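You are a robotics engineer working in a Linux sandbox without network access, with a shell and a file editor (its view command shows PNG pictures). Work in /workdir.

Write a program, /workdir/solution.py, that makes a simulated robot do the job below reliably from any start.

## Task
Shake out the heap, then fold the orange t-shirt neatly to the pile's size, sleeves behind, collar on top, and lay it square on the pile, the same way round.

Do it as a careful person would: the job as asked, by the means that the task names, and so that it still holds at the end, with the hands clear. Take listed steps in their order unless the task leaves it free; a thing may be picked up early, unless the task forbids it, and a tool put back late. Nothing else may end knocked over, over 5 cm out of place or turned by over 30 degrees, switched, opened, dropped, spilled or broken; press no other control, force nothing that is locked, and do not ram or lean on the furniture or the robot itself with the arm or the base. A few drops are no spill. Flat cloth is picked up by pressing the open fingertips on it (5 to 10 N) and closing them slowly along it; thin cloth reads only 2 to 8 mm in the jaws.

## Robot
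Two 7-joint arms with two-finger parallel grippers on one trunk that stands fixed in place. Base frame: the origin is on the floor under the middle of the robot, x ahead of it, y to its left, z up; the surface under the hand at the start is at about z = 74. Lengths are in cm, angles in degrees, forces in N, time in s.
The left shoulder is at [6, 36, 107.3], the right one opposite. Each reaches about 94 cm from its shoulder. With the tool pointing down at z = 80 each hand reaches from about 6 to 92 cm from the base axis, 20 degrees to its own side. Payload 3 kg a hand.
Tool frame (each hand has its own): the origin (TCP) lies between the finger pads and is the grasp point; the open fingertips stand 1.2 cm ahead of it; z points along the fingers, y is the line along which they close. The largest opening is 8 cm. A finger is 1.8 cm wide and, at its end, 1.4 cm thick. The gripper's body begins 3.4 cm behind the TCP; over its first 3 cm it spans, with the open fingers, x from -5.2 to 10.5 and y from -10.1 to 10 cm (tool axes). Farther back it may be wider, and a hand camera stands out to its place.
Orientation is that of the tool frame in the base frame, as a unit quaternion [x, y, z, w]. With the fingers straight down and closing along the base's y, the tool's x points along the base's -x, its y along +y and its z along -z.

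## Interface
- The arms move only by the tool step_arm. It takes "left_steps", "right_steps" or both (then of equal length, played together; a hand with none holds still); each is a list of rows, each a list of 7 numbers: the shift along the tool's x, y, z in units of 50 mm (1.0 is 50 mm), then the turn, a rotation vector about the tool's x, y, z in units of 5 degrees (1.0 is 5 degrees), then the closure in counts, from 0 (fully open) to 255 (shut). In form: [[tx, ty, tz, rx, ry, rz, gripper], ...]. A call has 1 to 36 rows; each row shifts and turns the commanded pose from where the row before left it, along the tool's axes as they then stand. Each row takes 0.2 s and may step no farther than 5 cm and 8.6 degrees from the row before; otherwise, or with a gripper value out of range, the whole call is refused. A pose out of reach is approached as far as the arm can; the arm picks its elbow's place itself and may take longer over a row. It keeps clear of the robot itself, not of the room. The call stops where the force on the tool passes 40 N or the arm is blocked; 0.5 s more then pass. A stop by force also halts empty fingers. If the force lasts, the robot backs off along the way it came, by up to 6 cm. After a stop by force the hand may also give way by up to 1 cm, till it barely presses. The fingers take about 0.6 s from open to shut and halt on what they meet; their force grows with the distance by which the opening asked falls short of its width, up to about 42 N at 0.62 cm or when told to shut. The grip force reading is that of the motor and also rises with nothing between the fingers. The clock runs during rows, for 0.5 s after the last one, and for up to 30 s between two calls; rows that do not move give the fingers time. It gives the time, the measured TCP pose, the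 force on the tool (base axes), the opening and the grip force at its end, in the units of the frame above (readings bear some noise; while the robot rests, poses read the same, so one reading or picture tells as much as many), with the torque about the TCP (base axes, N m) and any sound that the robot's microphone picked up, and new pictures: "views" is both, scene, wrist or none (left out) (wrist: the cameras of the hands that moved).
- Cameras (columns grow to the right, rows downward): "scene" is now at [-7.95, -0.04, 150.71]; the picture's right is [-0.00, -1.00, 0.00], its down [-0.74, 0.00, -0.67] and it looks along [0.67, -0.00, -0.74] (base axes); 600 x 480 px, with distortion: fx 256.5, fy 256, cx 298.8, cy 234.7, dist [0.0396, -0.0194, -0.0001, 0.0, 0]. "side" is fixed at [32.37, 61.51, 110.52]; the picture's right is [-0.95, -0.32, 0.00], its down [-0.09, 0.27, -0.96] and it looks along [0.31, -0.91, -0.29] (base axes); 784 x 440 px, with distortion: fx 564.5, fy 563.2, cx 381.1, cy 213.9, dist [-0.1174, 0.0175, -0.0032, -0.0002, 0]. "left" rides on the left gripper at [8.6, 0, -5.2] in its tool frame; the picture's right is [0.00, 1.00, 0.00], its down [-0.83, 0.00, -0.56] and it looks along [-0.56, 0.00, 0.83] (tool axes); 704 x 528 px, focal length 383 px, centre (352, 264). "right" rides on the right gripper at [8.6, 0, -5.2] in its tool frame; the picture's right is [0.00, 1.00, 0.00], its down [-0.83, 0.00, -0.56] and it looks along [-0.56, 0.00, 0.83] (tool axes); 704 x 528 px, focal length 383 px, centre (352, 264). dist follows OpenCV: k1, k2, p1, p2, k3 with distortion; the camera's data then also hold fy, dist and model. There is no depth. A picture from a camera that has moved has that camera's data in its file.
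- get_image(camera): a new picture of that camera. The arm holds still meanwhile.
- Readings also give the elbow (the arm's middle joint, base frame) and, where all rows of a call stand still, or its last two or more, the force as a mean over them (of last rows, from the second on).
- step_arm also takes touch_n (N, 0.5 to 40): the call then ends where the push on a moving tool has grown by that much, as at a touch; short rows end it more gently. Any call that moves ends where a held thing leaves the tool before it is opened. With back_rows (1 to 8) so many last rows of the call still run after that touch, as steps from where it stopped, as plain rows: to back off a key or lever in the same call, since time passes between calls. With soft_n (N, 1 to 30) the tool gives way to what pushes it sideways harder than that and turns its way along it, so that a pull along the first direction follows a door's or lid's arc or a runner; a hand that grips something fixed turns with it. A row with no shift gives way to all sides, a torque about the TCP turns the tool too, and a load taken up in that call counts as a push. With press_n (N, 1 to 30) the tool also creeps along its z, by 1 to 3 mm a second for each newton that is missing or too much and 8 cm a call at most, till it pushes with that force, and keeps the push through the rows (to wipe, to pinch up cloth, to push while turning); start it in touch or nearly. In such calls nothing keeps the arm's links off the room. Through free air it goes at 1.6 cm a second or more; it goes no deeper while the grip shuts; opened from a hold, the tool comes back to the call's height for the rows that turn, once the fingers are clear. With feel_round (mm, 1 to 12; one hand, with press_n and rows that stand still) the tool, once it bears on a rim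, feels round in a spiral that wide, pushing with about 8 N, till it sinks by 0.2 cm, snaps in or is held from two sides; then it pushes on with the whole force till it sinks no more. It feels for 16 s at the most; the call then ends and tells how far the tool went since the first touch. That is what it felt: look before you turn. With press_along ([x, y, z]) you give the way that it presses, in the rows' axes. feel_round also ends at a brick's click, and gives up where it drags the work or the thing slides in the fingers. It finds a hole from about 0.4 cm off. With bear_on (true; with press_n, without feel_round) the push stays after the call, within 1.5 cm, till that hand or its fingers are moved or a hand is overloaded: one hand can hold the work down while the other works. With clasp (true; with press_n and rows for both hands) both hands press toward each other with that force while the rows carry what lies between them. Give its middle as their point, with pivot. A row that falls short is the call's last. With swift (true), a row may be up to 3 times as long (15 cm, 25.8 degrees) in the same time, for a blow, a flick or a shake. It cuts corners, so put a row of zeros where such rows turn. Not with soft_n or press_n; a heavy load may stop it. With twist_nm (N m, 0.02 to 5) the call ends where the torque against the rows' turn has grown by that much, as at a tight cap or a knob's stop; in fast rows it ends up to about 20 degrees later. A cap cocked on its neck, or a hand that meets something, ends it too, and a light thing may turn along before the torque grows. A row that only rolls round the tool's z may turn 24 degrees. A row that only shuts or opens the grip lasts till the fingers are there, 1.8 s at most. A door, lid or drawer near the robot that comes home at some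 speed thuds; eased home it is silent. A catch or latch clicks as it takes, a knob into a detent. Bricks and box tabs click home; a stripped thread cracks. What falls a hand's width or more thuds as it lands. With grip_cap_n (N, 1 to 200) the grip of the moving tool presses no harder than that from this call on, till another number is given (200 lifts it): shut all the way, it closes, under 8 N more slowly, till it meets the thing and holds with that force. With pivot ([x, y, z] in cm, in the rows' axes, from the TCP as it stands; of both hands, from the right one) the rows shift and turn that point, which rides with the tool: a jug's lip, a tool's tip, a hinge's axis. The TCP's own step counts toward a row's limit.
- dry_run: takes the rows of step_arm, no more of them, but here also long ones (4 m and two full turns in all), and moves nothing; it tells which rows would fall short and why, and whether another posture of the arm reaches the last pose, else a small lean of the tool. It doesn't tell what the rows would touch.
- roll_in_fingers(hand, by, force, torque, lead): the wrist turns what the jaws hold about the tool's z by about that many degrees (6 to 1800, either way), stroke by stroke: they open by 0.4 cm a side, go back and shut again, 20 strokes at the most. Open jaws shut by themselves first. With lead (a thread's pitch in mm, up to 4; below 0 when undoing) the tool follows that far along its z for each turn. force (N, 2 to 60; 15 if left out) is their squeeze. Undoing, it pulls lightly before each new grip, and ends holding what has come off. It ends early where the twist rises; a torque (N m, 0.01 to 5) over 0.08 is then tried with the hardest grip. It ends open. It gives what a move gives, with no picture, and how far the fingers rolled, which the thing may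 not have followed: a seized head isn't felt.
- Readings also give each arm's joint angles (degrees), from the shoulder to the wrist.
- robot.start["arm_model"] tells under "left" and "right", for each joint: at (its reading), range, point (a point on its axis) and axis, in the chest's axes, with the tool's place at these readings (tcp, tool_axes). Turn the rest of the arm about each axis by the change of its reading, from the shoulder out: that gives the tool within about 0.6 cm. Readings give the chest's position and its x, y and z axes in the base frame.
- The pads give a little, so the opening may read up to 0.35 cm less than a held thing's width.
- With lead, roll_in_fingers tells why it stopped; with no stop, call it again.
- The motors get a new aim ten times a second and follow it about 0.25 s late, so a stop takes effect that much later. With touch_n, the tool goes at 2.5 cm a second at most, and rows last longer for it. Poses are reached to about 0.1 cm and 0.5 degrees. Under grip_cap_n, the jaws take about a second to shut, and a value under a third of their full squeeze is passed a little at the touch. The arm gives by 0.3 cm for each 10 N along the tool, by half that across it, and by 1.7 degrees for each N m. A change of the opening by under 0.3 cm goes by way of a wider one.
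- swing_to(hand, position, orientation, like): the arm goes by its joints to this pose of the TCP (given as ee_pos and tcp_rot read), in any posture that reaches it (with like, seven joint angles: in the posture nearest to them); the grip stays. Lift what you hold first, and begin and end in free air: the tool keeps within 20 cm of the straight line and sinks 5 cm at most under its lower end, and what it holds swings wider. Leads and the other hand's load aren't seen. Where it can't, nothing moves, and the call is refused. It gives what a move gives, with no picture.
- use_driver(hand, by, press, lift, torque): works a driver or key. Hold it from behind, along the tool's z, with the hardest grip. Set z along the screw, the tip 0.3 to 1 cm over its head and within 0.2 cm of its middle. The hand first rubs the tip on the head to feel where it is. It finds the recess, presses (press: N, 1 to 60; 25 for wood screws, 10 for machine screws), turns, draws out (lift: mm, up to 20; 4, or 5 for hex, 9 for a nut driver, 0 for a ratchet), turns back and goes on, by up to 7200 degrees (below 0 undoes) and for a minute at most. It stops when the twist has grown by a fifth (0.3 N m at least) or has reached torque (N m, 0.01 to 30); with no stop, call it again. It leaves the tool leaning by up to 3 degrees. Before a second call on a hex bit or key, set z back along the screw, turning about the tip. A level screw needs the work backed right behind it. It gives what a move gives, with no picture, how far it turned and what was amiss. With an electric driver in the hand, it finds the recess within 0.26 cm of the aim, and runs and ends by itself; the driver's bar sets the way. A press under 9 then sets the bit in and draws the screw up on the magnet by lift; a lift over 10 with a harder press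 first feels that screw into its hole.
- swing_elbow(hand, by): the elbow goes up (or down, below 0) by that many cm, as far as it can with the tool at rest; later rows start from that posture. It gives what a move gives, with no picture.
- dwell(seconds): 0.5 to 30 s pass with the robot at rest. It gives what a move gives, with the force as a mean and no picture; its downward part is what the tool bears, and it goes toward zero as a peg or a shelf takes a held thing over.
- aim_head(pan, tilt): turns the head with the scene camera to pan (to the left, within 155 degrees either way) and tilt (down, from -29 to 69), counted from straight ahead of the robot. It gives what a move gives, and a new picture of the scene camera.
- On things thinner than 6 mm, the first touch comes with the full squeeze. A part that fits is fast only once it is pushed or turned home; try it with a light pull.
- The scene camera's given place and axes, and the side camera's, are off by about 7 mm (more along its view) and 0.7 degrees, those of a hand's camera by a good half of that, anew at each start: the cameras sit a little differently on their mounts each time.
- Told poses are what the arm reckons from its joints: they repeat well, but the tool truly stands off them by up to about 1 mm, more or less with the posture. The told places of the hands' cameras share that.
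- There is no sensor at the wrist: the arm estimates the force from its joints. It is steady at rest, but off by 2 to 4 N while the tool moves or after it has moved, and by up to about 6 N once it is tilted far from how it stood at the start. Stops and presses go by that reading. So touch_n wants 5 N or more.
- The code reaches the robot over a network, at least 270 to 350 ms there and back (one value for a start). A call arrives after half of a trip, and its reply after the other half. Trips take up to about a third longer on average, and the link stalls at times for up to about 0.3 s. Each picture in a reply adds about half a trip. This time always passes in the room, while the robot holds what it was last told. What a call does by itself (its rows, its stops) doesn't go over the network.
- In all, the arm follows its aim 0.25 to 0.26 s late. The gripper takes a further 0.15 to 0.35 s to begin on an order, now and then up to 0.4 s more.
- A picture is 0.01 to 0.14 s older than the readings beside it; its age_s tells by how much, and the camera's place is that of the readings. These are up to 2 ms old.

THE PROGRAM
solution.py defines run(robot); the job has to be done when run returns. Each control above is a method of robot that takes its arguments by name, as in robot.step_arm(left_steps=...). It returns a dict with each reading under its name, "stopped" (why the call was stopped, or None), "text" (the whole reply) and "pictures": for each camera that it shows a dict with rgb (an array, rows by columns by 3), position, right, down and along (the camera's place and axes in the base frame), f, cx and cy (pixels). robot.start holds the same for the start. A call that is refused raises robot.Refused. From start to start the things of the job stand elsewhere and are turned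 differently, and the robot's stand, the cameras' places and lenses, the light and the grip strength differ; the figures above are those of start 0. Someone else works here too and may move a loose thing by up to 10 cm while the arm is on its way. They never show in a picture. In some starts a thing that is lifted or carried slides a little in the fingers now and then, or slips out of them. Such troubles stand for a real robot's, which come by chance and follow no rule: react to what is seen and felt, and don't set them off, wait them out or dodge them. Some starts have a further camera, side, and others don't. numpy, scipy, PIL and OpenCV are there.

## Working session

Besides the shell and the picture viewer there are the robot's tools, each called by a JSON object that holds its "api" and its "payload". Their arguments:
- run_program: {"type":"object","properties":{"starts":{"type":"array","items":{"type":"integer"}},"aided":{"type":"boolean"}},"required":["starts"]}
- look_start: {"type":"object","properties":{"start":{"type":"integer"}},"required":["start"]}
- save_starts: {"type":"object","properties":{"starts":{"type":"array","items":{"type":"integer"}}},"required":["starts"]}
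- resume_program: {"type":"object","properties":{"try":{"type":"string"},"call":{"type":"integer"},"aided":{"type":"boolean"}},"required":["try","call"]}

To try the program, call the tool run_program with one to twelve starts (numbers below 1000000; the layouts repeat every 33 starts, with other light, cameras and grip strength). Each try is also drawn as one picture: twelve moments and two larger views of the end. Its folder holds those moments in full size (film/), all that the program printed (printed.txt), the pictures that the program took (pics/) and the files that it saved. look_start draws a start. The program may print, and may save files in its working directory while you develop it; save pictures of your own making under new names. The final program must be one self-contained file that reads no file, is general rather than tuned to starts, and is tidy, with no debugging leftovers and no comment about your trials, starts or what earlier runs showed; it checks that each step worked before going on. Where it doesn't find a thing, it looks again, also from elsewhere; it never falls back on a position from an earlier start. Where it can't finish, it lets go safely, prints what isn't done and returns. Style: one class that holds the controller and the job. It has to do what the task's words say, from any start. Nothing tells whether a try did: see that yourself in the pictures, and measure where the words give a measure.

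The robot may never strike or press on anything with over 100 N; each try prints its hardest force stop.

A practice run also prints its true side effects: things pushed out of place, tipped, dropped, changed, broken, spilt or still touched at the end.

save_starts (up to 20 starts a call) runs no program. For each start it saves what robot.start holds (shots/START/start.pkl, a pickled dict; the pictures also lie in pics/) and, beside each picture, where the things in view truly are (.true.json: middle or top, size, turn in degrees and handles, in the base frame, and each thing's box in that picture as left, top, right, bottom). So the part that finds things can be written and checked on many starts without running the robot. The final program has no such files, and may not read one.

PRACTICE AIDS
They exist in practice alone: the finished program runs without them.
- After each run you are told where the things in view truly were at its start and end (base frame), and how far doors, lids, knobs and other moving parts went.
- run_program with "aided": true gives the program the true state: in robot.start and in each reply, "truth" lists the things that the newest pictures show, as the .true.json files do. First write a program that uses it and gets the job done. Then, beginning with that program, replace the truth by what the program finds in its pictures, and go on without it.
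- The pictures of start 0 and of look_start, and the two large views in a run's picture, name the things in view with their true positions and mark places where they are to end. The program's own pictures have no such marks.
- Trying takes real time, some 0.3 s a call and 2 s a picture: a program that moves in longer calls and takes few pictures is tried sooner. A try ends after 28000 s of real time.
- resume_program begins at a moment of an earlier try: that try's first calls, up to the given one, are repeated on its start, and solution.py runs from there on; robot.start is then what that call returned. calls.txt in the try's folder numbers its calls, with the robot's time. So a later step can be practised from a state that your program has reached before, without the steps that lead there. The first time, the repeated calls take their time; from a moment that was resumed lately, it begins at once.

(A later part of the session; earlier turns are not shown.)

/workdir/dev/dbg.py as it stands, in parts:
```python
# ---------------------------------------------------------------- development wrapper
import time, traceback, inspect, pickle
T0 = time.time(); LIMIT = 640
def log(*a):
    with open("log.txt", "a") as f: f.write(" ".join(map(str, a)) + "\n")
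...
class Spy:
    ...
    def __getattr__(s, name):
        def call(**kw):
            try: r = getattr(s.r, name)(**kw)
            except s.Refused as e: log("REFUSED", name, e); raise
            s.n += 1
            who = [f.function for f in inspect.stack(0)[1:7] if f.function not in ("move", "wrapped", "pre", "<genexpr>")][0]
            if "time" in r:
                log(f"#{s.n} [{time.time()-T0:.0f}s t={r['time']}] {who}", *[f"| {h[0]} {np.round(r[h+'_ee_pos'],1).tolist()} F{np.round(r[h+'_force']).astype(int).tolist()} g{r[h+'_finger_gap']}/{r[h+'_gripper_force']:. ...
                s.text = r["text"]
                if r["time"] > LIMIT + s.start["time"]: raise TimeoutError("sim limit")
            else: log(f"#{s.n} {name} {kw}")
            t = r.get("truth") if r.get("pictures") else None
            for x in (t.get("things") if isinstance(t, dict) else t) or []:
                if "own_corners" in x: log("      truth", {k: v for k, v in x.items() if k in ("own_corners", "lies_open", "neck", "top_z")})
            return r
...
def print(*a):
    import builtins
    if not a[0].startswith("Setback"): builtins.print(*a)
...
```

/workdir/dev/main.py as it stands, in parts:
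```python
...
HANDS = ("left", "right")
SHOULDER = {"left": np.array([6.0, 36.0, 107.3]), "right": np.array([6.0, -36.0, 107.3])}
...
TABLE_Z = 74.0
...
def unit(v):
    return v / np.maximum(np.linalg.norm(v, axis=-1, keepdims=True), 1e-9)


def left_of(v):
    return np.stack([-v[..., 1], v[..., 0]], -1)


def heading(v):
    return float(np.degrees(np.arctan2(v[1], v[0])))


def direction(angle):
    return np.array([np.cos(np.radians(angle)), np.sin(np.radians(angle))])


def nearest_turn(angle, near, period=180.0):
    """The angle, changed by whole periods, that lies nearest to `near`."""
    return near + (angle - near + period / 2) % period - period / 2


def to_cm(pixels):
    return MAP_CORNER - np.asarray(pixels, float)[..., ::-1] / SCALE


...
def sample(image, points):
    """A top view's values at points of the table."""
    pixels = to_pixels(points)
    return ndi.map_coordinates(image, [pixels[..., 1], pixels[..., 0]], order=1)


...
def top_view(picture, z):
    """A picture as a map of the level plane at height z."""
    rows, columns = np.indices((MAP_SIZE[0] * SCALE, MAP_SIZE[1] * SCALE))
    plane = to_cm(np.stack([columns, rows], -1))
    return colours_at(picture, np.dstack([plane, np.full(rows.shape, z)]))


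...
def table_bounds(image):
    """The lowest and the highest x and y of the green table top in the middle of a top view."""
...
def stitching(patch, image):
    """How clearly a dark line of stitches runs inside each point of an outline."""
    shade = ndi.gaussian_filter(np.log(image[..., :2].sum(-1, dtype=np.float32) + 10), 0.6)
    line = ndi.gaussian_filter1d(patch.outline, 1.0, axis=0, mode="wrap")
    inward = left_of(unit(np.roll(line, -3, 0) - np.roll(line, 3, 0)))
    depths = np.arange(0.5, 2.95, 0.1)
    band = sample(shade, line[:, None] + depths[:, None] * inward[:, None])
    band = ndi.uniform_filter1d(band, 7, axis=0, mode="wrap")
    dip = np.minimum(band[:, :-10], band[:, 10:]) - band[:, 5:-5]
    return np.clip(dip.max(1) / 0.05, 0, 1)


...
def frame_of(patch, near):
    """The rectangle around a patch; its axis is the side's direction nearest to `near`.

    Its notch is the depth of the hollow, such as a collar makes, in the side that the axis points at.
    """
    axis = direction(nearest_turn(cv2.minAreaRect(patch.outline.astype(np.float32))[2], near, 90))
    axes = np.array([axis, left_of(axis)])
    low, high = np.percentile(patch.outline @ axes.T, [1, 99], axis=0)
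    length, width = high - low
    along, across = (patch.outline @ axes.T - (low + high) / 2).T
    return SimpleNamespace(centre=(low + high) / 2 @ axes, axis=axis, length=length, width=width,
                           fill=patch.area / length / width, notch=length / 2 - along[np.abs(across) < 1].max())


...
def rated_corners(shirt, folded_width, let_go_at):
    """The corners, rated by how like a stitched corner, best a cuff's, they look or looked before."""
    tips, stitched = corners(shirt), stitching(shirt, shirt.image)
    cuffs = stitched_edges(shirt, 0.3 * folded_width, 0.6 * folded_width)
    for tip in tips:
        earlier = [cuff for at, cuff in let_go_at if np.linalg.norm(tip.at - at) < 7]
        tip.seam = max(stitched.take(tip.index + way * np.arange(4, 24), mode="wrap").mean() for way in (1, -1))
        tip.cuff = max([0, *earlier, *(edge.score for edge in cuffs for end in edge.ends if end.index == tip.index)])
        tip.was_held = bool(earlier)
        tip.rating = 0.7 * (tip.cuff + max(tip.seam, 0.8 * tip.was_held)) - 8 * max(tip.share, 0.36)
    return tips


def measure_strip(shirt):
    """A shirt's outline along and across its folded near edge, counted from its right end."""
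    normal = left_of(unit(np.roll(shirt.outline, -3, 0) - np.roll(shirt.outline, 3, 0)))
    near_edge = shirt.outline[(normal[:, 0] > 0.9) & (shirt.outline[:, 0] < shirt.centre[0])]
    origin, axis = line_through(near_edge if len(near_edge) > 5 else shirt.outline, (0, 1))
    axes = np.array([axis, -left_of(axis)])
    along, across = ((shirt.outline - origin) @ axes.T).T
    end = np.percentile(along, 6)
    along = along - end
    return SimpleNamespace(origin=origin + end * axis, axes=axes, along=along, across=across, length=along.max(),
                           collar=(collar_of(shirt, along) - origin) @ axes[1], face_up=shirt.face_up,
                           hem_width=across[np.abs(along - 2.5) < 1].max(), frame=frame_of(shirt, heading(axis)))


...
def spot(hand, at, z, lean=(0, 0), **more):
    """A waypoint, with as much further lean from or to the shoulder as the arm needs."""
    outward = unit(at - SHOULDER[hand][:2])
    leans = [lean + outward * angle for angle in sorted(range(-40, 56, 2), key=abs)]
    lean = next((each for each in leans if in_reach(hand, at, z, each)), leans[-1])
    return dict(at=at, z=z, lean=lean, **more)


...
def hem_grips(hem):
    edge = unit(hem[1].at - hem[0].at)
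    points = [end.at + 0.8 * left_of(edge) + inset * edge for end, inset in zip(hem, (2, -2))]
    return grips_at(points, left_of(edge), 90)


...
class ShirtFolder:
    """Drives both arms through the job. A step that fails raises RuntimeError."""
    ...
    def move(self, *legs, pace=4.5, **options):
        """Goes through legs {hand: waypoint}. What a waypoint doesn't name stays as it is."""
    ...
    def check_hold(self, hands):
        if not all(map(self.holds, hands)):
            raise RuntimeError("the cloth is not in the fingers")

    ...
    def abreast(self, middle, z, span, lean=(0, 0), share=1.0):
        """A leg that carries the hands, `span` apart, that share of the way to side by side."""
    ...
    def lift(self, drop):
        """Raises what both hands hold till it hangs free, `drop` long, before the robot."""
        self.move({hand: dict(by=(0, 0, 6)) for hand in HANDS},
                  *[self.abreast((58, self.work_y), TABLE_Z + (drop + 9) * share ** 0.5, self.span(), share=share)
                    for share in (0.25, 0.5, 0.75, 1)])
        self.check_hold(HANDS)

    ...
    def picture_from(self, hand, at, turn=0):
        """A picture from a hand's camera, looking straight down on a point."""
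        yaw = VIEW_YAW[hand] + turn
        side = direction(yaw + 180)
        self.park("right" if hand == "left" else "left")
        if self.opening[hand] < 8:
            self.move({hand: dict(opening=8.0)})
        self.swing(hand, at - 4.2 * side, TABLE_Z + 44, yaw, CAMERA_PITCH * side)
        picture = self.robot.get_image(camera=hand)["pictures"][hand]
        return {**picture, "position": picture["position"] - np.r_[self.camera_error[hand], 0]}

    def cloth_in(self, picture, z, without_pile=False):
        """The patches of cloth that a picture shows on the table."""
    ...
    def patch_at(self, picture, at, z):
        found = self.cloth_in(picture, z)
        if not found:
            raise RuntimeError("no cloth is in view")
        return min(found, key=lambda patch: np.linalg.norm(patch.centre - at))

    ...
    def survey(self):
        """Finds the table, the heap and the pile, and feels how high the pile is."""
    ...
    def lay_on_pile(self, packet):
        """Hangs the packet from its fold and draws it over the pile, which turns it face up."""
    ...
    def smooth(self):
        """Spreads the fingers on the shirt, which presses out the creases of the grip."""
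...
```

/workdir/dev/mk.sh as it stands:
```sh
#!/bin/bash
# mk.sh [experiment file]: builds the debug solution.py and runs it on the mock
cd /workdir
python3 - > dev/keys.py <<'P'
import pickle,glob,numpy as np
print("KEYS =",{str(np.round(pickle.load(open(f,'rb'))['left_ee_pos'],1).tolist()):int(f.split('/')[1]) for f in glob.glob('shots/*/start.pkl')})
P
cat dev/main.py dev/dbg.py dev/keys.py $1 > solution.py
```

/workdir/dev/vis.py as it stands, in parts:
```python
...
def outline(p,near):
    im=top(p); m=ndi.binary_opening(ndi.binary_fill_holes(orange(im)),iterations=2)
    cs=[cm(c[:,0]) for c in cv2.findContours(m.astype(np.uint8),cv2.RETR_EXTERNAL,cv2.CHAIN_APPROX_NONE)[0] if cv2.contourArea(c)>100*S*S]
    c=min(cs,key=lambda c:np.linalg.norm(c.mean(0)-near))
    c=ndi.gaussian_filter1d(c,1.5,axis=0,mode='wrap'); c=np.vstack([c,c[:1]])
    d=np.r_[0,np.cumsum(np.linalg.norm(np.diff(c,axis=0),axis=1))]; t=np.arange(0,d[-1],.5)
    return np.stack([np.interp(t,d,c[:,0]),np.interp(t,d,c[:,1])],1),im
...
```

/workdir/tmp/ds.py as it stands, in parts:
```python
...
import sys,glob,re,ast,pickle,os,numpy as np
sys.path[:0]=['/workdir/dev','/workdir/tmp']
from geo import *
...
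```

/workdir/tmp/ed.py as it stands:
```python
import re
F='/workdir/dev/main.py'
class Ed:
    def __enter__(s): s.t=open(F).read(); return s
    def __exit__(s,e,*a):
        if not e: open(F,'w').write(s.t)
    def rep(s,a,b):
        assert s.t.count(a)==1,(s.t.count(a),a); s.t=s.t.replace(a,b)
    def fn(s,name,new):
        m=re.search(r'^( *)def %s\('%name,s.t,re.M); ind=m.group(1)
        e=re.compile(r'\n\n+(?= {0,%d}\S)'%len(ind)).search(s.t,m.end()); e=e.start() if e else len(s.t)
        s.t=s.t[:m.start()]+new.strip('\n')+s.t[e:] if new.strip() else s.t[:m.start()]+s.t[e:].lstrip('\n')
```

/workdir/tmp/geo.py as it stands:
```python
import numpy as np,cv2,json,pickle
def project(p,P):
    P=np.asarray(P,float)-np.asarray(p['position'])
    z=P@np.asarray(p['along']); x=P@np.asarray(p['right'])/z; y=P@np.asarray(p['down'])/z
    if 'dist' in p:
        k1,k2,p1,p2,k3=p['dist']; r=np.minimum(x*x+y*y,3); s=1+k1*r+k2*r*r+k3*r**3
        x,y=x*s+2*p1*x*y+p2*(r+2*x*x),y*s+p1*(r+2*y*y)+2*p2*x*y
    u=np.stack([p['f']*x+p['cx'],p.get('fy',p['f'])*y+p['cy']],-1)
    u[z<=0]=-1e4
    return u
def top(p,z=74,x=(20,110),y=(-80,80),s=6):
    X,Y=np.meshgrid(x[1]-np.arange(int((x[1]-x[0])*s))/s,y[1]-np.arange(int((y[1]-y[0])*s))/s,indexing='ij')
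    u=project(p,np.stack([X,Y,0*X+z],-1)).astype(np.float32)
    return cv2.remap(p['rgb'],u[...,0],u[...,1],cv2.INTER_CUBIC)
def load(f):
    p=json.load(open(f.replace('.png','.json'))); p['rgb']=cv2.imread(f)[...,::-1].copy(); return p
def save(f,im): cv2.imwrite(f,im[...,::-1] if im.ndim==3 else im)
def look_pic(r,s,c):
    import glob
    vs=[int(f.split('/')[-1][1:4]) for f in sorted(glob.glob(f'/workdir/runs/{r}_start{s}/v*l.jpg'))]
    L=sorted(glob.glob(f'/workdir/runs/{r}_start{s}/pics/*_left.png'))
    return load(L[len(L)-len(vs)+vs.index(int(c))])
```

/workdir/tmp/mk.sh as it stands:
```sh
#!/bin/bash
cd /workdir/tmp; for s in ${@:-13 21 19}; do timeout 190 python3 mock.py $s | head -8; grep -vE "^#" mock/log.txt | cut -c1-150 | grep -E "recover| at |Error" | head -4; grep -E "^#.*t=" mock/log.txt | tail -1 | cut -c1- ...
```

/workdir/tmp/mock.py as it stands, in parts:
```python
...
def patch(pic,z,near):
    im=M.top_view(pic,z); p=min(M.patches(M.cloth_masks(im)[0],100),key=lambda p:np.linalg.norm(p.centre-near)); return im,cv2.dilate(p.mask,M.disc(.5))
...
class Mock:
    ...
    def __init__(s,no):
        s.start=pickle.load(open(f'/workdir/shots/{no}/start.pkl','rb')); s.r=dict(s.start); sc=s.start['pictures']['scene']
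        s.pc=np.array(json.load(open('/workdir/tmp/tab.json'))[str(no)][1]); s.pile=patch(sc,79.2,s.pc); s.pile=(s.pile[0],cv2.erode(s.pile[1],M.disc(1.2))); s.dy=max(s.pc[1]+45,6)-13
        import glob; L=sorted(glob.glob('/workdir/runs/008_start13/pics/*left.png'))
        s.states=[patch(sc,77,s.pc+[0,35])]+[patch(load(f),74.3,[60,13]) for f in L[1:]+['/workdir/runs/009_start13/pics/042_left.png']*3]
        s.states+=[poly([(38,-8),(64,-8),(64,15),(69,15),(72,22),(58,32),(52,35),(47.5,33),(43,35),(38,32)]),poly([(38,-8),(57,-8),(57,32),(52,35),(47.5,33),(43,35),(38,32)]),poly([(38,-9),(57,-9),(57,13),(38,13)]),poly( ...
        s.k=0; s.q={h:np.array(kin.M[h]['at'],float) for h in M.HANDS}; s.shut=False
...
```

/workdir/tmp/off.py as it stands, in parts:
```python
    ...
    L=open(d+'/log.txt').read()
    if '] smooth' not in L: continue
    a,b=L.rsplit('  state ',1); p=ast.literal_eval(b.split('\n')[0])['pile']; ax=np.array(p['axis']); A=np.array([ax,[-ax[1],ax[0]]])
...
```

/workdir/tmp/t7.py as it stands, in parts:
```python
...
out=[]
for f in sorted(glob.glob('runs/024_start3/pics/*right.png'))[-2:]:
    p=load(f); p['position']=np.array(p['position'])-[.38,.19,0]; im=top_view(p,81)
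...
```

View /workdir/runs/029_start6/film.png

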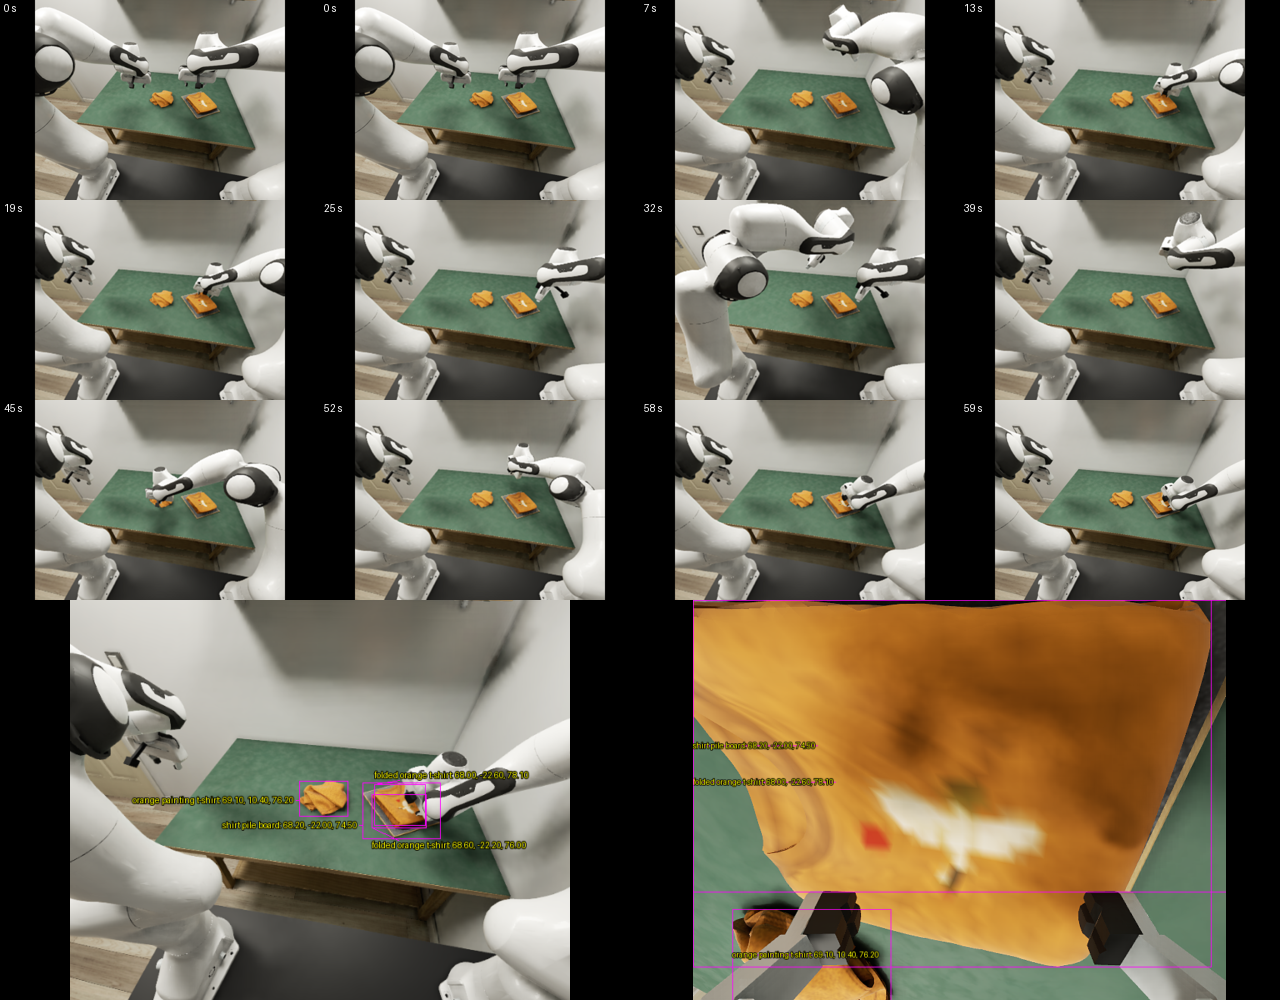

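```bash
cd /workdir; grep -B3 -A3 leant runs/004_start0/printed.txt | cut -c1-200 | head -20; cat > tmp/elb.py <<'P'
import sys,glob,re,ast,numpy as np
for r in sys.argv[1:]:
  for d in sorted(glob.glob(f'/workdir/runs/{r}_start*'),key=lambda d:int(d.split('start')[1])):
    L=open(d+'/log.txt').read(); st=ast.literal_eval(re.findall(r'  state (.*)',L)[0])
    E=[(ast.literal_eval(m[2]),m[0],ast.literal_eval(m[1])) for m in re.findall(r'\] (\w+) .*?\| r (\[.*?\]) F.*? e(\[.*?\])',L)]
    E.sort(key=lambda e:e[0][1]); seen=[];o=[]
    for e in E:
        if e[1] not in seen: seen.append(e[1]); o.append((e[1],e[0][:2]))
    print(d[-7:],np.round(st['table']).tolist(),o[:4])
P
python3 tmp/elb.py 028 029; cd tmp; python3 - <<'P'
import sys,pickle,numpy as np,cv2
sys.path[:0]=['/workdir/dev']
from main import *
out=[]
for i in range(33):
    s=pickle.load(open(f'/workdir/shots/{i}/start.pkl','rb')); p=s['pictures']['scene']; t=table_bounds(top_view(p,74)); print(i,t.round().astype(int).tolist(),end='; ')
    im=cv2.resize(p['rgb'][...,::-1],(275,220),interpolation=cv2.INTER_AREA); cv2.putText(im,str(i),(2,14),0,.5,(0,0,255),2); out.append(im)
out+=[out[0]*0]*2
cv2.imwrite('m.png',np.vstack([np.hstack(out[i:i+7]) for i in range(0,35,7)]))
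P
```

```text
right_joint angles: [30.1, -40.1, -27.5, 163.0, 24.5, 31.5, -59.3]
right_elbow: [-4.8, -46.69, 136.19]
right joints allow a turn about the tool's z of: [200.0, -210.0]
the right forearm leant on something, up to 49 N
chest position: [-0.01, -0.01, 107.31]
chest axes: [[1.0, 0.0, 0.0], [0.0, 1.0, 0.0001], [0.0, -0.0001, 1.0]]
head pan, tilt: [5.0, 35.0]
_start0 [[31.0, -62.0], [114.0, 69.0]] [('let_go', [8, -40]), ('touch', [29, -38]), ('smooth', [31, -38]), ('swing', [4, -37])]
_start1 [[24.0, -64.0], [105.0, 64.0]] [('touch', [27, -48]), ('smooth', [27, -48]), ('let_go', [10, -45]), ('lay_on_pile', [20, -43])]
_start2 [[25.0, -64.0], [104.0, 63.0]] [('swing', [-2, -40]), ('let_go', [9, -36]), ('picture_from', [6, -36]), ('lay_on_pile', [30, -36])]
_start3 [[25.0, -62.0], [105.0, 64.0]] [('let_go', [9, -38]), ('swing', [1, -38]), ('lay_on_pile', [23, -38]), ('touch', [28, -38])]
_start5 [[25.0, -65.0], [106.0, 64.0]] [('let_go', [9, -42]), ('touch', [29, -41]), ('smooth', [29, -41]), ('lay_on_pile', [33, -40])]
_start6 [[35.0, -56.0], [116.0, 74.0]] [('lay_on_pile', [28, -43]), ('survey', [31, -37]), ('picture_from', [31, -37]), ('swing', [7, -36])]
_start7 [[34.0, -82.0], [112.0, 42.0]] [('lay_on_pile', [24, -49]), ('let_go', [7, -46]), ('touch', [27, -44]), ('smooth', [27, -44])]
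_start8 [[29.0, -55.0], [109.0, 69.0]] [('let_go', [10, -38]), ('lay_on_pile', [25, -37]), ('touch', [29, -37]), ('smooth', [32, -37])]
start11 [[24.0, -64.0], [101.0, 62.0]] [('swing', [0, -39]), ('let_go', [10, -36]), ('survey', [23, -33]), ('picture_from', [23, -33])]
start13 [[29.0, -63.0], [109.0, 64.0]] [('let_go', [8, -46]), ('lay_on_pile', [25, -44]), ('touch', [30, -41]), ('smooth', [32, -41])]
start21 [[30.0, -54.0], [108.0, 74.0]] [('swing', [8, -36]), ('survey', [28, -34]), ('picture_from', [28, -34]), ('let_go', [11, -33])]
start24 [[25.0, -64.0], [104.0, 62.0]] [('let_go', [9, -40]), ('swing', [-1, -39]), ('picture_from', [6, -36]), ('lay_on_pile', [31, -36])]
_start6 [[35.0, -56.0], [116.0, 74.0]] [('lay_on_pile', [28, -42]), ('survey', [31, -38]), ('picture_from', [31, -38]), ('swing', [6, -36])]
_start7 [[34.0, -82.0], [112.0, 42.0]] [('lay_on_pile', [24, -50]), ('survey', [31, -39]), ('picture_from', [29, -39]), ('swing', [7, -38])]
start21 [[30.0, -54.0], [108.0, 74.0]] [('swing', [8, -36]), ('lay_on_pile', [35, -36]), ('survey', [28, -34]), ('picture_from', [28, -34])]
0 [[31, -62], [114, 69]]; 1 [[24, -64], [105, 64]]; 2 [[25, -64], [104, 63]]; 3 [[25, -62], [105, 64]]; 4 [[25, -55], [106, 74]]; 5 [[25, -65], [106, 64]]; 6 [[35, -56], [116, 74]]; 7 [[34, -82], [112, 42]]; 8 [[29, -55], [109, 69]]; 9 [[26, -56], [108, 74]]; 10 [[30, -57], [107, 68]]; 11 [[24, -64], [101, 62]]; 12 [[29, -53], [109, 75]]; 13 [[29, -63], [109, 64]]; 14 [[30, -61], [111, 67]]; 15 [[24, -65], [104, 64]]; 16 [[24, -63], [102, 64]]; 17 [[29, -74], [108, 53]]; 18 [[26, -67], [106, 62]]; 19 [[30, -90], [109, 36]]; 20 [[25, -60], [104, 69]]; 21 [[30, -54], [108, 74]]; 22 [[24, -60], [105, 69]]; 23 [[24, -64], [102, 64]]; 24 [[25, -64], [104, 62]]; 25 [[29, -63], [107, 64]]; 26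 [[26, -59], [106, 70]]; 27 [[24, -59], [106, 70]]; 28 [[24, -64], [103, 63]]; 29 [[35, -76], [118, 54]]; 30 [[25, -65], [106, 65]]; 31 [[25, -61], [105, 67]]; 32 [[30, -59], [108, 68]]; 
```

View /workdir/tmp/m.png

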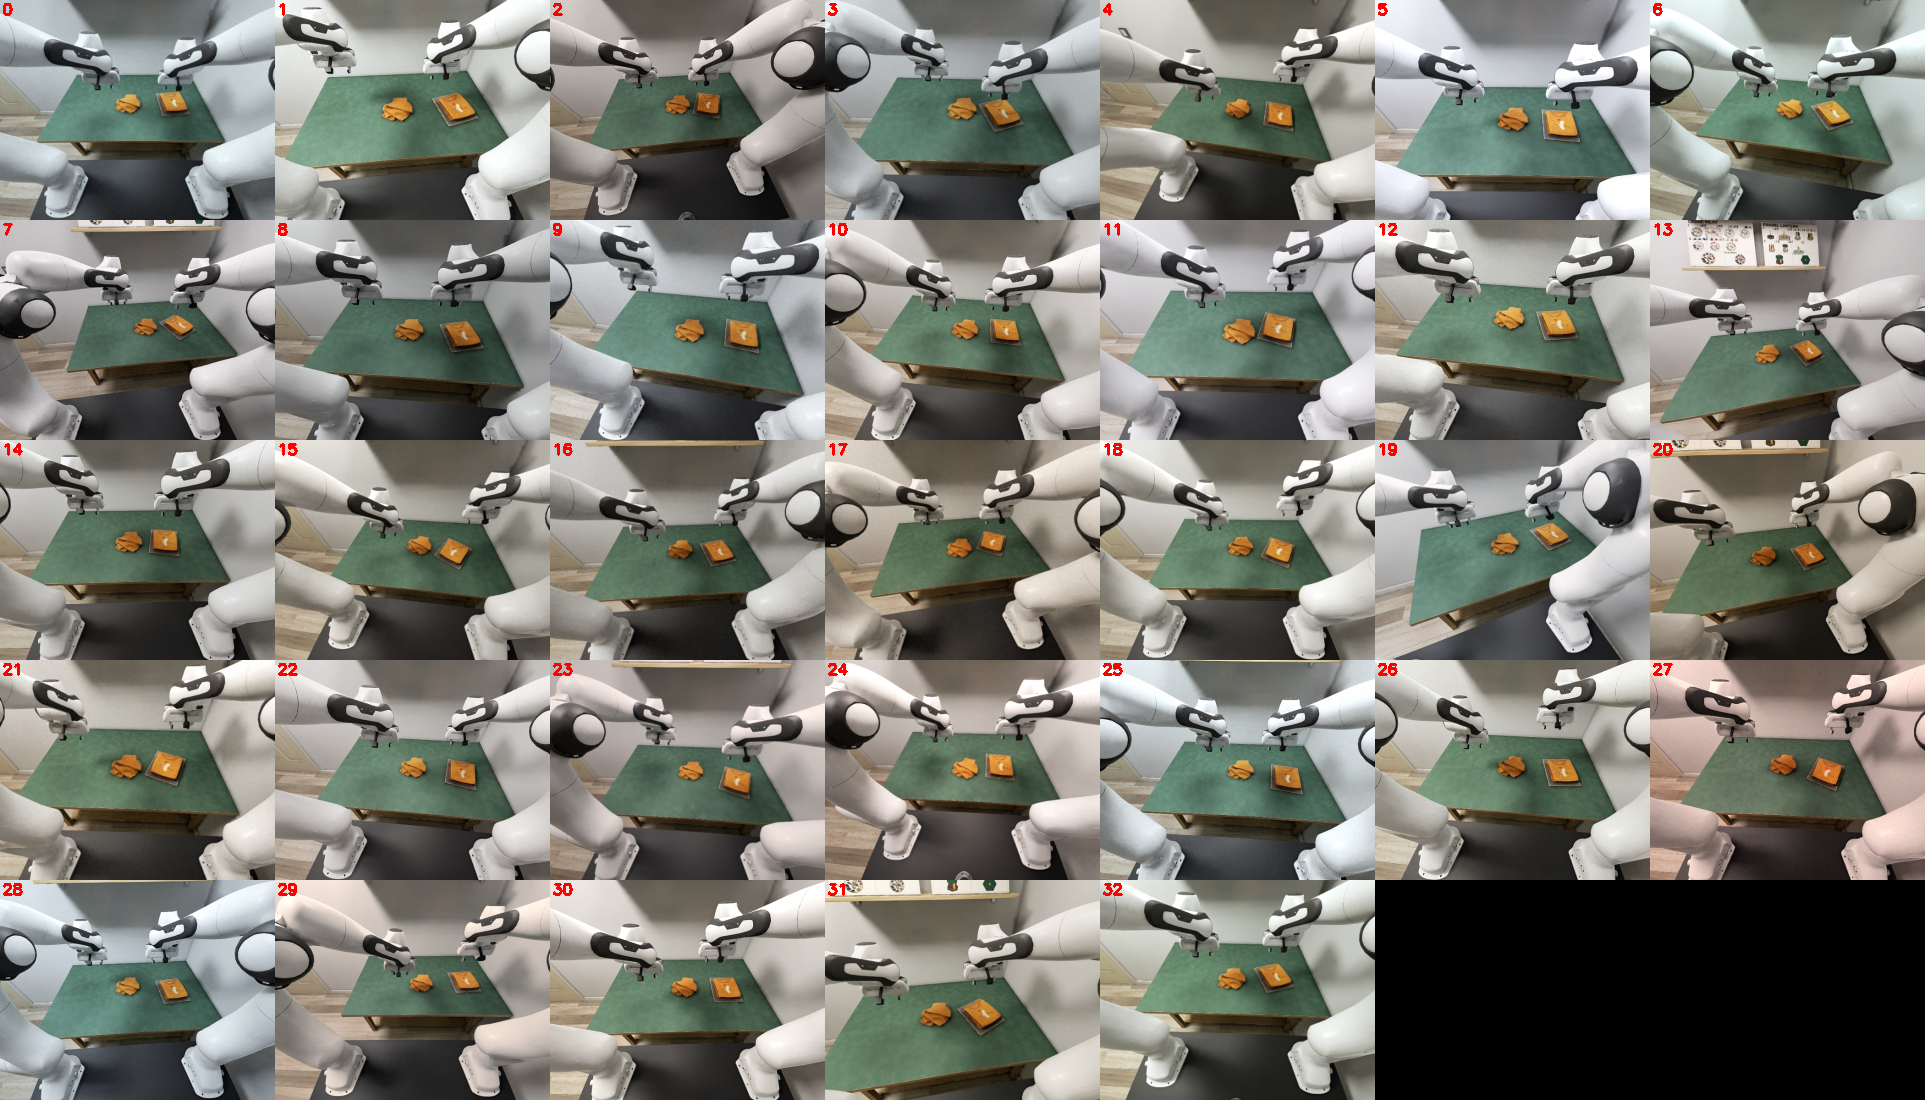

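```bash
cd /workdir; grep -E "\| r " runs/028_start13/log.txt | sed -E 's/^#([0-9]+) \[[^]]*\] (\w+).*\| r (\[[^]]*\]).* e(\[[^]]*\]).*/\1 \2 \3 \4/' | awk '{k=$2; if(k!="close") print}' | tr -d ',' | paste - - - | column -t -s$'\t' | cut -c1-200
cd tmp; python3 - <<'P'
import sys,pickle,numpy as np,cv2
out=[]
for i in (13,7):
    s=pickle.load(open(f'/workdir/shots/{i}/start.pkl','rb')); p=s['pictures']['scene']; print({k:v for k,v in p.items() if k!='rgb'}); out.append(p['rgb'][...,::-1])
cv2.imwrite('m.png',np.hstack(out))
P
```

```text
{'position': array([ -6.99,  -1.79, 153.  ]), 'right': array([-0.187 , -0.9824,  0.    ]), 'down': array([-0.5393,  0.1027, -0.8359]), 'along': array([ 0.8211, -0.1563, -0.5489]), 'f': 242.5, 'cx': 298.8, 'cy': 234.7, 'fy': 242.0, 'dist': array([ 0.0396, -0.0194, -0.0001,  0.    ,  0.    ]), 'model': 'radial', 'age_s': 0.025}
{'position': array([ -7.71,  -0.97, 151.18]), 'right': array([-0.1108, -0.9938,  0.    ]), 'down': array([-0.6984,  0.0779, -0.7114]), 'along': array([ 0.707 , -0.0788, -0.7028]), 'f': 252.3, 'cx': 298.8, 'cy': 234.7, 'fy': 251.8, 'dist': array([ 0.0396, -0.0194, -0.0001,  0.    ,  0.    ]), 'model': 'radial', 'age_s': 0.024}bash: column: command not found
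```

View /workdir/tmp/m.png

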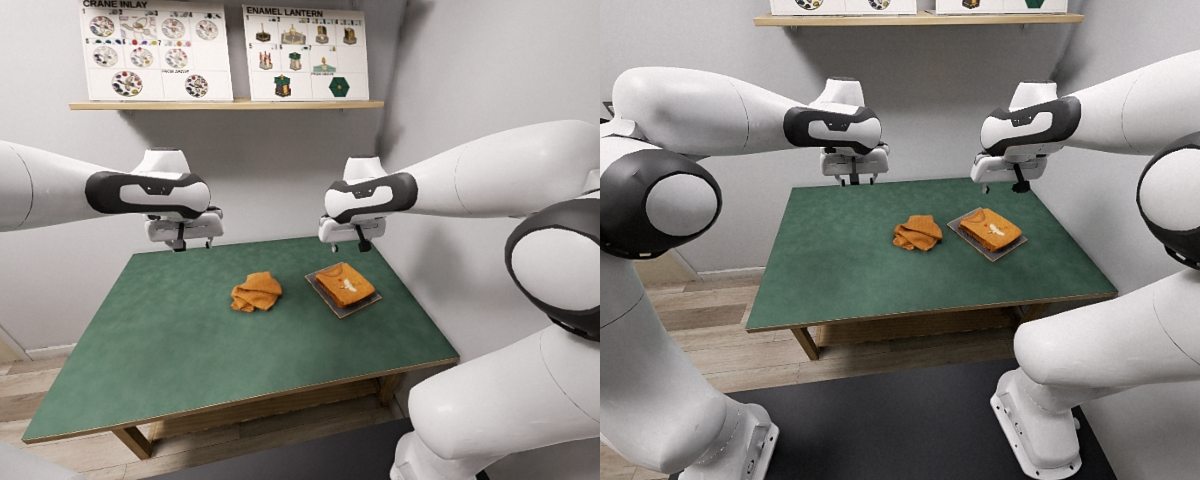

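```bash
cd /workdir; grep -E "\| r " runs/028_start13/log.txt | sed -E 's/^#([0-9]+) \[[^]]*\] (\w+).*\| r (\[[^]]*\]).* e(\[[^]]*\]).*/\1 \2 \3 \4/' | grep -v close | tr -d ',' | sed -E 's/\.[0-9]//g' | paste - - - - 
```

```text
3 swing [64 -31 118] [16 -33 138]	5 swing [61 -34 118] [5 -36 140]	7 survey [65 -35 84] [28 -36 132]	8 survey [65 -35 80] [30 -36 130]
9 survey [65 -35 84] [28 -36 132]	10 picture_from [65 -35 84] [28 -36 132]	11 swing [61 -34 118] [5 -36 140]	13 swing [49 -38 102] [6 -36 140]
30 touch [40 4 78] [25 -23 130]	31 touch [40 4 75] [26 -22 128]	35 lift [58 -6 118] [17 -31 138]	36 shake_out [58 -10 118] [15 -32 138]
37 shake_out [58 -10 118] [15 -32 138]	38 shake [58 -10 118] [15 -32 138]	39 lay_down [40 -9 76] [21 -22 133]	40 let_go [46 -20 98] [9 -39 140]
41 swing [50 -38 102] [6 -36 140]	45 touch [37 -5 78] [23 -27 134]	46 touch [37 -5 75] [25 -26 132]	49 lift [57 -13 118] [14 -33 139]
50 shake_out [57 -17 118] [13 -33 139]	51 shake_out [58 -16 118] [13 -33 139]	52 shake [58 -16 118] [13 -33 139]	53 lay_down [40 -16 76] [17 -17 131]
54 let_go [46 -26 97] [8 -46 138]	55 swing [50 -38 102] [6 -36 140]	59 touch [69 -4 78] [34 -25 120]	60 touch [69 -4 75] [34 -24 119]
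64 lift [58 -4 125] [18 -30 137]	65 shake_out [57 -6 125] [18 -31 137]	66 shake_out [58 -5 125] [18 -30 137]	67 shake [58 -5 125] [18 -30 137]
68 lay_down [39 -5 76] [21 -22 132]	69 let_go [45 -15 97] [9 -35 140]	71 touch [44 9 77] [22 -16 127]	72 touch [44 9 75] [23 -15 126]
73 shake_by_hem [34 9 82] [17 -19 133]	74 touch [45 -0 77] [22 -20 130]	75 touch [45 -0 75] [23 -19 129]	76 shake_by_hem [35 -0 82] [16 -23 135]
77 swing [50 -38 101] [6 -36 140]	83 touch [37 -0 78] [23 -25 133]	84 touch [38 -0 75] [25 -24 131]	88 lift [58 -10 113] [15 -32 138]
89 lay_down [40 -10 76] [18 -19 132]	90 let_go [45 -20 98] [9 -42 139]	91 swing [50 -38 102] [6 -36 140]	95 touch [56 -10 78] [29 -28 129]
96 touch [56 -10 75] [30 -27 128]	100 lift [58 -10 117] [15 -32 138]	101 shake [58 -10 117] [15 -32 138]	102 lay_down [39 -10 76] [20 -21 133]
103 let_go [46 -20 98] [9 -41 139]	104 swing [50 -38 102] [6 -36 140]	108 touch [62 -10 78] [31 -27 126]	109 touch [63 -10 75] [32 -27 125]
113 fold_second_side [52 -10 77] [24 -21 130]	114 let_go [52 -20 97] [12 -34 139]	115 swing [50 -38 102] [6 -36 140]	119 touch [42 -11 78] [25 -31 134]
120 touch [42 -11 76] [27 -31 132]	124 fold_in_half [42 24 78] [28 -17 121]	125 let_go [46 14 98] [26 -27 131]	126 swing [50 -38 102] [6 -36 140]
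131 picture_from [50 -38 102] [6 -36 140]	132 swing [61 -34 118] [5 -36 140]	134 touch [48 10 80] [27 -21 127]	135 touch [48 10 76] [28 -20 125]
138 lay_on_pile [48 10 99] [20 -25 135]	139 lay_on_pile [84 -28 93] [36 -37 119]	140 lay_on_pile [61 -37 83] [25 -44 133]	141 lay_on_pile [61 -37 83] [25 -44 133]
142 lay_on_pile [50 -41 94] [11 -35 140]	143 touch [70 -34 86] [30 -41 129]	144 touch [70 -34 81] [32 -41 126]	145 smooth [70 -34 81] [32 -41 126]
146 smooth [70 -34 87] [30 -41 129]	147 touch [69 -34 86] [29 -41 130]	148 touch [69 -34 81] [31 -41 127]	149 smooth [69 -34 81] [31 -41 127]
150 smooth [69 -34 87] [29 -40 130]	151 touch [58 -38 86] [23 -40 135]	152 touch [58 -38 81] [26 -41 133]	153 smooth [58 -38 81] [26 -41 133]
154 smooth [58 -38 86] [22 -40 135]	155 swing [61 -34 118] [5 -36 140]	157 touch [62 -37 86] [25 -36 134]	158 touch [62 -37 81] [28 -36 132]
159 square_up [65 -35 81] [29 -36 130]	160 square_up [65 -35 90] [25 -36 134]	161 swing [61 -34 118] [5 -36 140]	
```

```bash
cd /workdir/tmp; cat > e3.py <<'P'
from ed import Ed
with Ed() as e:
    e.fn('corners','''
def cloth_around(patch, points, radius):
    """The share of cloth in a circle around each point, and the way in which most of it lies."""
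    span = np.linspace(-radius, radius, 25)
    around = np.stack(np.meshgrid(span, span), -1).reshape(-1, 2)
    around = around[np.linalg.norm(around, axis=1) <= radius]
    inside = sample(patch.mask.astype(np.float32), points[..., None, :] + around)
    return inside.mean(-1), unit(inside @ around)


def corners(patch):
    """The tips of an outline, with their way inward and the share of cloth around them."""
    share, inward = cloth_around(patch, patch.outline, 3)
    share = ndi.gaussian_filter1d(share, 1.0, mode="wrap")
    tips = np.flatnonzero((share == ndi.minimum_filter1d(share, 11, mode="wrap")) & (share < 0.44))
    return [SimpleNamespace(index=i, at=patch.outline[i], inward=inward[i], share=share[i]) for i in tips]
''')
    e.rep('''        tip.rating = 0.7 * (tip.cuff + max(tip.seam, 0.8 * tip.was_held)) - 8 * max(tip.share, 0.36)
''','''        bluntness = 4 * max(tip.share, 0.36) + 8 * max(cloth_around(shirt, tip.at, 8)[0], 0.3)
        tip.rating = 0.7 * (tip.cuff + max(tip.seam, 0.8 * tip.was_held)) - bluntness
''')
    e.rep('''    axis = direction(nearest_turn(cv2.minAreaRect(patch.outline.astype(np.float32))[2], near, 90))
''','''    quarter_turns = (tangents(patch.outline) @ (1, 1j)) ** 4
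    axis = direction(nearest_turn(np.angle(quarter_turns.sum(), deg=True) / 4, near, 90))
''')
    e.rep('''def to_cm(pixels):''','''def tangents(outline):
    return unit(np.roll(outline, -3, 0) - np.roll(outline, 3, 0))


def to_cm(pixels):''')
    e.rep("inward = left_of(unit(np.roll(line, -3, 0) - np.roll(line, 3, 0)))","inward = left_of(tangents(line))")
    e.rep("normal = left_of(unit(np.roll(shirt.outline, -3, 0) - np.roll(shirt.outline, 3, 0)))","normal = left_of(tangents(shirt.outline))")
P
cp /workdir/dev/main.py /workdir/dev/main_old.py; python3 e3.py; cat > t14.py <<'P'
# orientation of piles and packets: old and new frame_of against the truth
import sys,glob,re,ast,json,numpy as np
sys.path[:0]=['/workdir/dev','/workdir/tmp']
from geo import *
from main import *
import main_v28 as O
for r in('027','028'):
  for d in sorted(glob.glob(f'/workdir/runs/{r}_start*')):
    s=d.split('start')[1]; L=open(d+'/log.txt').read(); st=ast.literal_eval(re.findall(r'  state (.*)',L)[1])
    th=json.load(open(glob.glob(f'/workdir/shots/{s}/**/*scene.true.json',recursive=True)[0])); th=th['things'] if isinstance(th,dict) else th
    f=ShirtFolder(SimpleNamespace(start={})); f.table=np.array(st['table']); f.pile=SimpleNamespace(**{k:np.array(v) if isinstance(v,list) else v for k,v in st['pile'].items()}); f.pile_z=st['pile_z']
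    P=sorted(glob.glob(d+'/pics/*right.png')); pa=f.patch_at(load(P[3]),f.pile.centre,77.6)
    o=f"{r}:{s} true {[x['yaw']+90 for x in th if x['name'].startswith('folded')]} old {heading(O.frame_of(pa,0).axis):.1f} new {heading(frame_of(pa,0).axis):.1f}"
    if r=='028' and '] smooth' in L:
        pk=f.cloth_in(load(sorted(glob.glob(d+'/pics/*left.png'))[-1]),74.5,True)[0]; e=f.patch_at(load(P[5]),f.pile.centre,80.6)
        o+=f" | packet old {heading(O.frame_of(pk,90).axis):.1f} new {heading(frame_of(pk,90).axis):.1f} | laid old {heading(O.frame_of(e,0).axis):.1f} new {heading(frame_of(e,0).axis):.1f}"
    print(o)
P
python3 t14.py
```

```text
027:0 true [7.0, 4.0] old 7.7 new 6.7
027:11 true [-17.0, -20.0] old -18.0 new -17.2
027:15 true [-32.0, -34.0] old -31.1 new -31.5
027:17 true [-29.0, -31.0] old -28.5 new -29.1
027:19 true [9.0, 6.0] old 9.4 new 8.6
027:21 true [-21.0, -24.0] old -21.8 new -20.8
027:24 true [-4.0, -7.0] old -5.1 new -4.1
027:29 true [6.0, 3.0] old 5.9 new 4.9
027:3 true [21.0, 18.0] old 20.4 new 20.1
027:4 true [-5.0, -7.0] old -4.4 new -4.4
027:6 true [30.0, 27.0] old 29.6 new 29.4
027:7 true [29.0, 27.0] old 27.8 new 28.7
028:0 true [7.0, 4.0] old 6.1 new 6.7 | packet old 89.0 new 89.2 | laid old 6.6 new 6.5
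028:1 true [15.0, 12.0] old 13.8 new 14.3 | packet old 91.6 new 90.3 | laid old 14.2 new 14.2
028:11 true [-17.0, -20.0] old -18.0 new -17.2
028:13 true [20.0, 17.0] old 19.0 new 19.9 | packet old 89.8 new 89.2 | laid old 18.6 new 19.1
028:2 true [-17.0, -20.0] old -16.6 new -17.1 | packet old 92.9 new 92.9 | laid old -16.3 new -18.1
028:21 true [-21.0, -24.0] old -20.8 new -20.9
028:24 true [-4.0, -7.0] old -4.9 new -4.1 | packet old 93.9 new 92.2 | laid old -9.4 new -9.3
028:3 true [21.0, 18.0] old 20.1 new 20.1 | packet old 90.0 new 89.5 | laid old 22.7 new 23.4
028:5 true [-4.0, -6.0] old -3.3 new -3.8 | packet old 90.0 new 89.2 | laid old -8.0 new -6.5
028:6 true [30.0, 27.0] old 29.0 new 29.4
028:7 true [29.0, 27.0] old 28.4 new 28.7 | packet old 91.8 new 90.9 | laid old 31.3 new 30.6
028:8 true [15.0, 12.0] old 14.0 new 15.1 | packet old 93.4 new 91.9 | laid old 18.2 new 17.8
```

```bash
cd /workdir/tmp; cat > e4.py <<'P'
from ed import Ed
with Ed() as e:
    e.fn('let_go','''
    def let_go(self, hands, away=(0, 0)):
        """Opens the fingers, strokes the pinched edge flat along `away` and rises."""
        stroke, rise, aside = {}, {}, {}
        for hand in hands:
            pose = self.pose(hand)
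            end = pose[:2] + np.multiply(away, 4.5)
            stroke[hand], rise[hand] = (spot(hand, end, pose[2] + up, pose[4:6], rows=4) for up in (0.3, 7))
            apart = 10 * np.sign(SHOULDER[hand][1]) * (len(hands) - 1)
            aside[hand] = spot(hand, np.array([np.clip(pose[0], 51, 66), pose[1] + apart]),
                               max(pose[2] + 7, TABLE_Z + 18))
        self.move({hand: dict(opening=2.0) for hand in hands}, {hand: dict(rows=2) for hand in hands},
                  stroke, rise, aside)
''')
    e.fn('lay_down','''
    def lay_down(self, drop, span, slant=0):
        """Draws what hangs from both hands out towards the robot. Gives the places where they let go.

        The fingers lean forward, which keeps the wrists away from the shelf over the table's back.
        """
        y = self.work_y - slant
        sideways = abs(y) + SHOULDER["left"][1] - span / 2
        far = min(self.near_x + 42, SHOULDER["left"][0] + np.sqrt(88 ** 2 - sideways ** 2))
        self.move(self.abreast((far, y), TABLE_Z + drop + 2, span, (20, 0)),
                  self.abreast((far - 8, y), TABLE_Z + drop - 4, span, (16, 0)),
                  self.abreast((self.near_x, self.work_y), TABLE_Z + 2.6, span, (16, 0)))
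        self.check_hold(HANDS)
        places = {hand: self.pose(hand)[:2] for hand in HANDS}
        self.let_go(HANDS, (-1, 0))
        return places
''')
    e.rep('''    def park(self, hand):''','''    def raise_elbow(self):
        """Brings the right elbow, which drifts towards the wall beside the table, upright again."""
        with suppress(self.robot.Refused):
            self.readings = self.robot.swing_elbow(hand="right", by=6)

    def park(self, hand):''')
    e.rep("if hem and (grips := hem_grips(hem)) and (flat or repeats < 2):","if hem and repeats < 2 and (grips := hem_grips(hem)):")
    e.rep("np.array([(1.8, side), (shoulder - 2.4, side)])","np.array([(2.4, side), (shoulder - 2.4, side)])")
    e.rep('''                           hem_width=across[np.abs(along - 2.5) < 1].max(), frame=frame_of(shirt, heading(axis)))''',
          '''                           hem_width=across[np.abs(along - 2.5) < 1].max(initial=0),
                           waist_width=across[along < 14].max(), frame=frame_of(shirt, heading(axis)))''')
    e.rep('''        return plain and centred and abs(strip.length - length) < 2.1 and abs(strip.hem_width - width) < 2.1''',
          '''        errors = strip.length - length, strip.hem_width - width, strip.waist_width - width
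        return plain and centred and np.abs(errors).max() < 2.1''')
    e.rep("(packet.length / 2 - 6.8) * way","(packet.length / 2 - 7.6) * way")
    e.rep('''        self.check_hold(["right"])
        yaw =''','''        self.raise_elbow()
        self.check_hold(["right"])
        yaw =''')
    e.rep('''        self.move(*legs[2:5], pace=2)
''','''        self.raise_elbow()
        self.check_hold(["right"])
        self.move(*legs[2:5], pace=2)
''')
P
python3 e4.py; cd ..; python3 - <<'P'
t=open('dev/dbg.py').read()
t=t.replace('''                s.text = r["text"]
''','''                s.text = r["text"]
                for l in s.text.split("\\n"):
                    if l and not re.match(r"time|left_|right_|\\w+ joints allow|chest|head pan|stops so far|stopped in row", l): log("    NOTE", l[:200])
''').replace("import time,","import re, time,")
open('dev/dbg.py','w').write(t)
P
cat > dev/x5.py <<'P'
def experiment(robot, no):
    s = ShirtFolder(robot); s.survey()
    def pinch(grips, width, clear):
        s.park("left"); s.move({"right": dict(grips["right"], z=TABLE_Z + 13, opening=0)})
    s.pinch = pinch; s.check_hold = lambda h: None
    step = robot.step_arm
    def chunks(**kw):
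        n = max(len(v) for k, v in kw.items() if k.endswith("steps"))
        if len(kw) > sum(k.endswith("steps") for k in kw): return step(**kw)
        for i in range(0, n, 4):
            r = step(**{k: v[i:i + 4] for k, v in kw.items()})
            if r["stopped"]: break
        return r
    robot.step_arm = chunks
    s.lay_on_pile(SimpleNamespace(centre=np.array([s.near_x + 9.6, 18.28]), axis=unit(np.array([0.01, 1.0])), length=22.68))
    s.smooth(); s.park("right")
    s.picture_from("left", np.array([57, s.work_y - 5]))
    s.move({"left": dict(at=(45, s.work_y + 26), z=90, yaw=-90, lean=(0, 0)), "right": dict(at=(45, s.work_y - 26), z=90, yaw=90, lean=(0, 0))})
    s.lift(42); s.near_x -= 0; z = s.abreast
    s.abreast = lambda m, zz, *a, **k: z(m, max(zz, 83), *a, **k)
    s.lay_down(42, 52)
P
dev/mk.sh dev/x5.py
```

```text
(no output)
```

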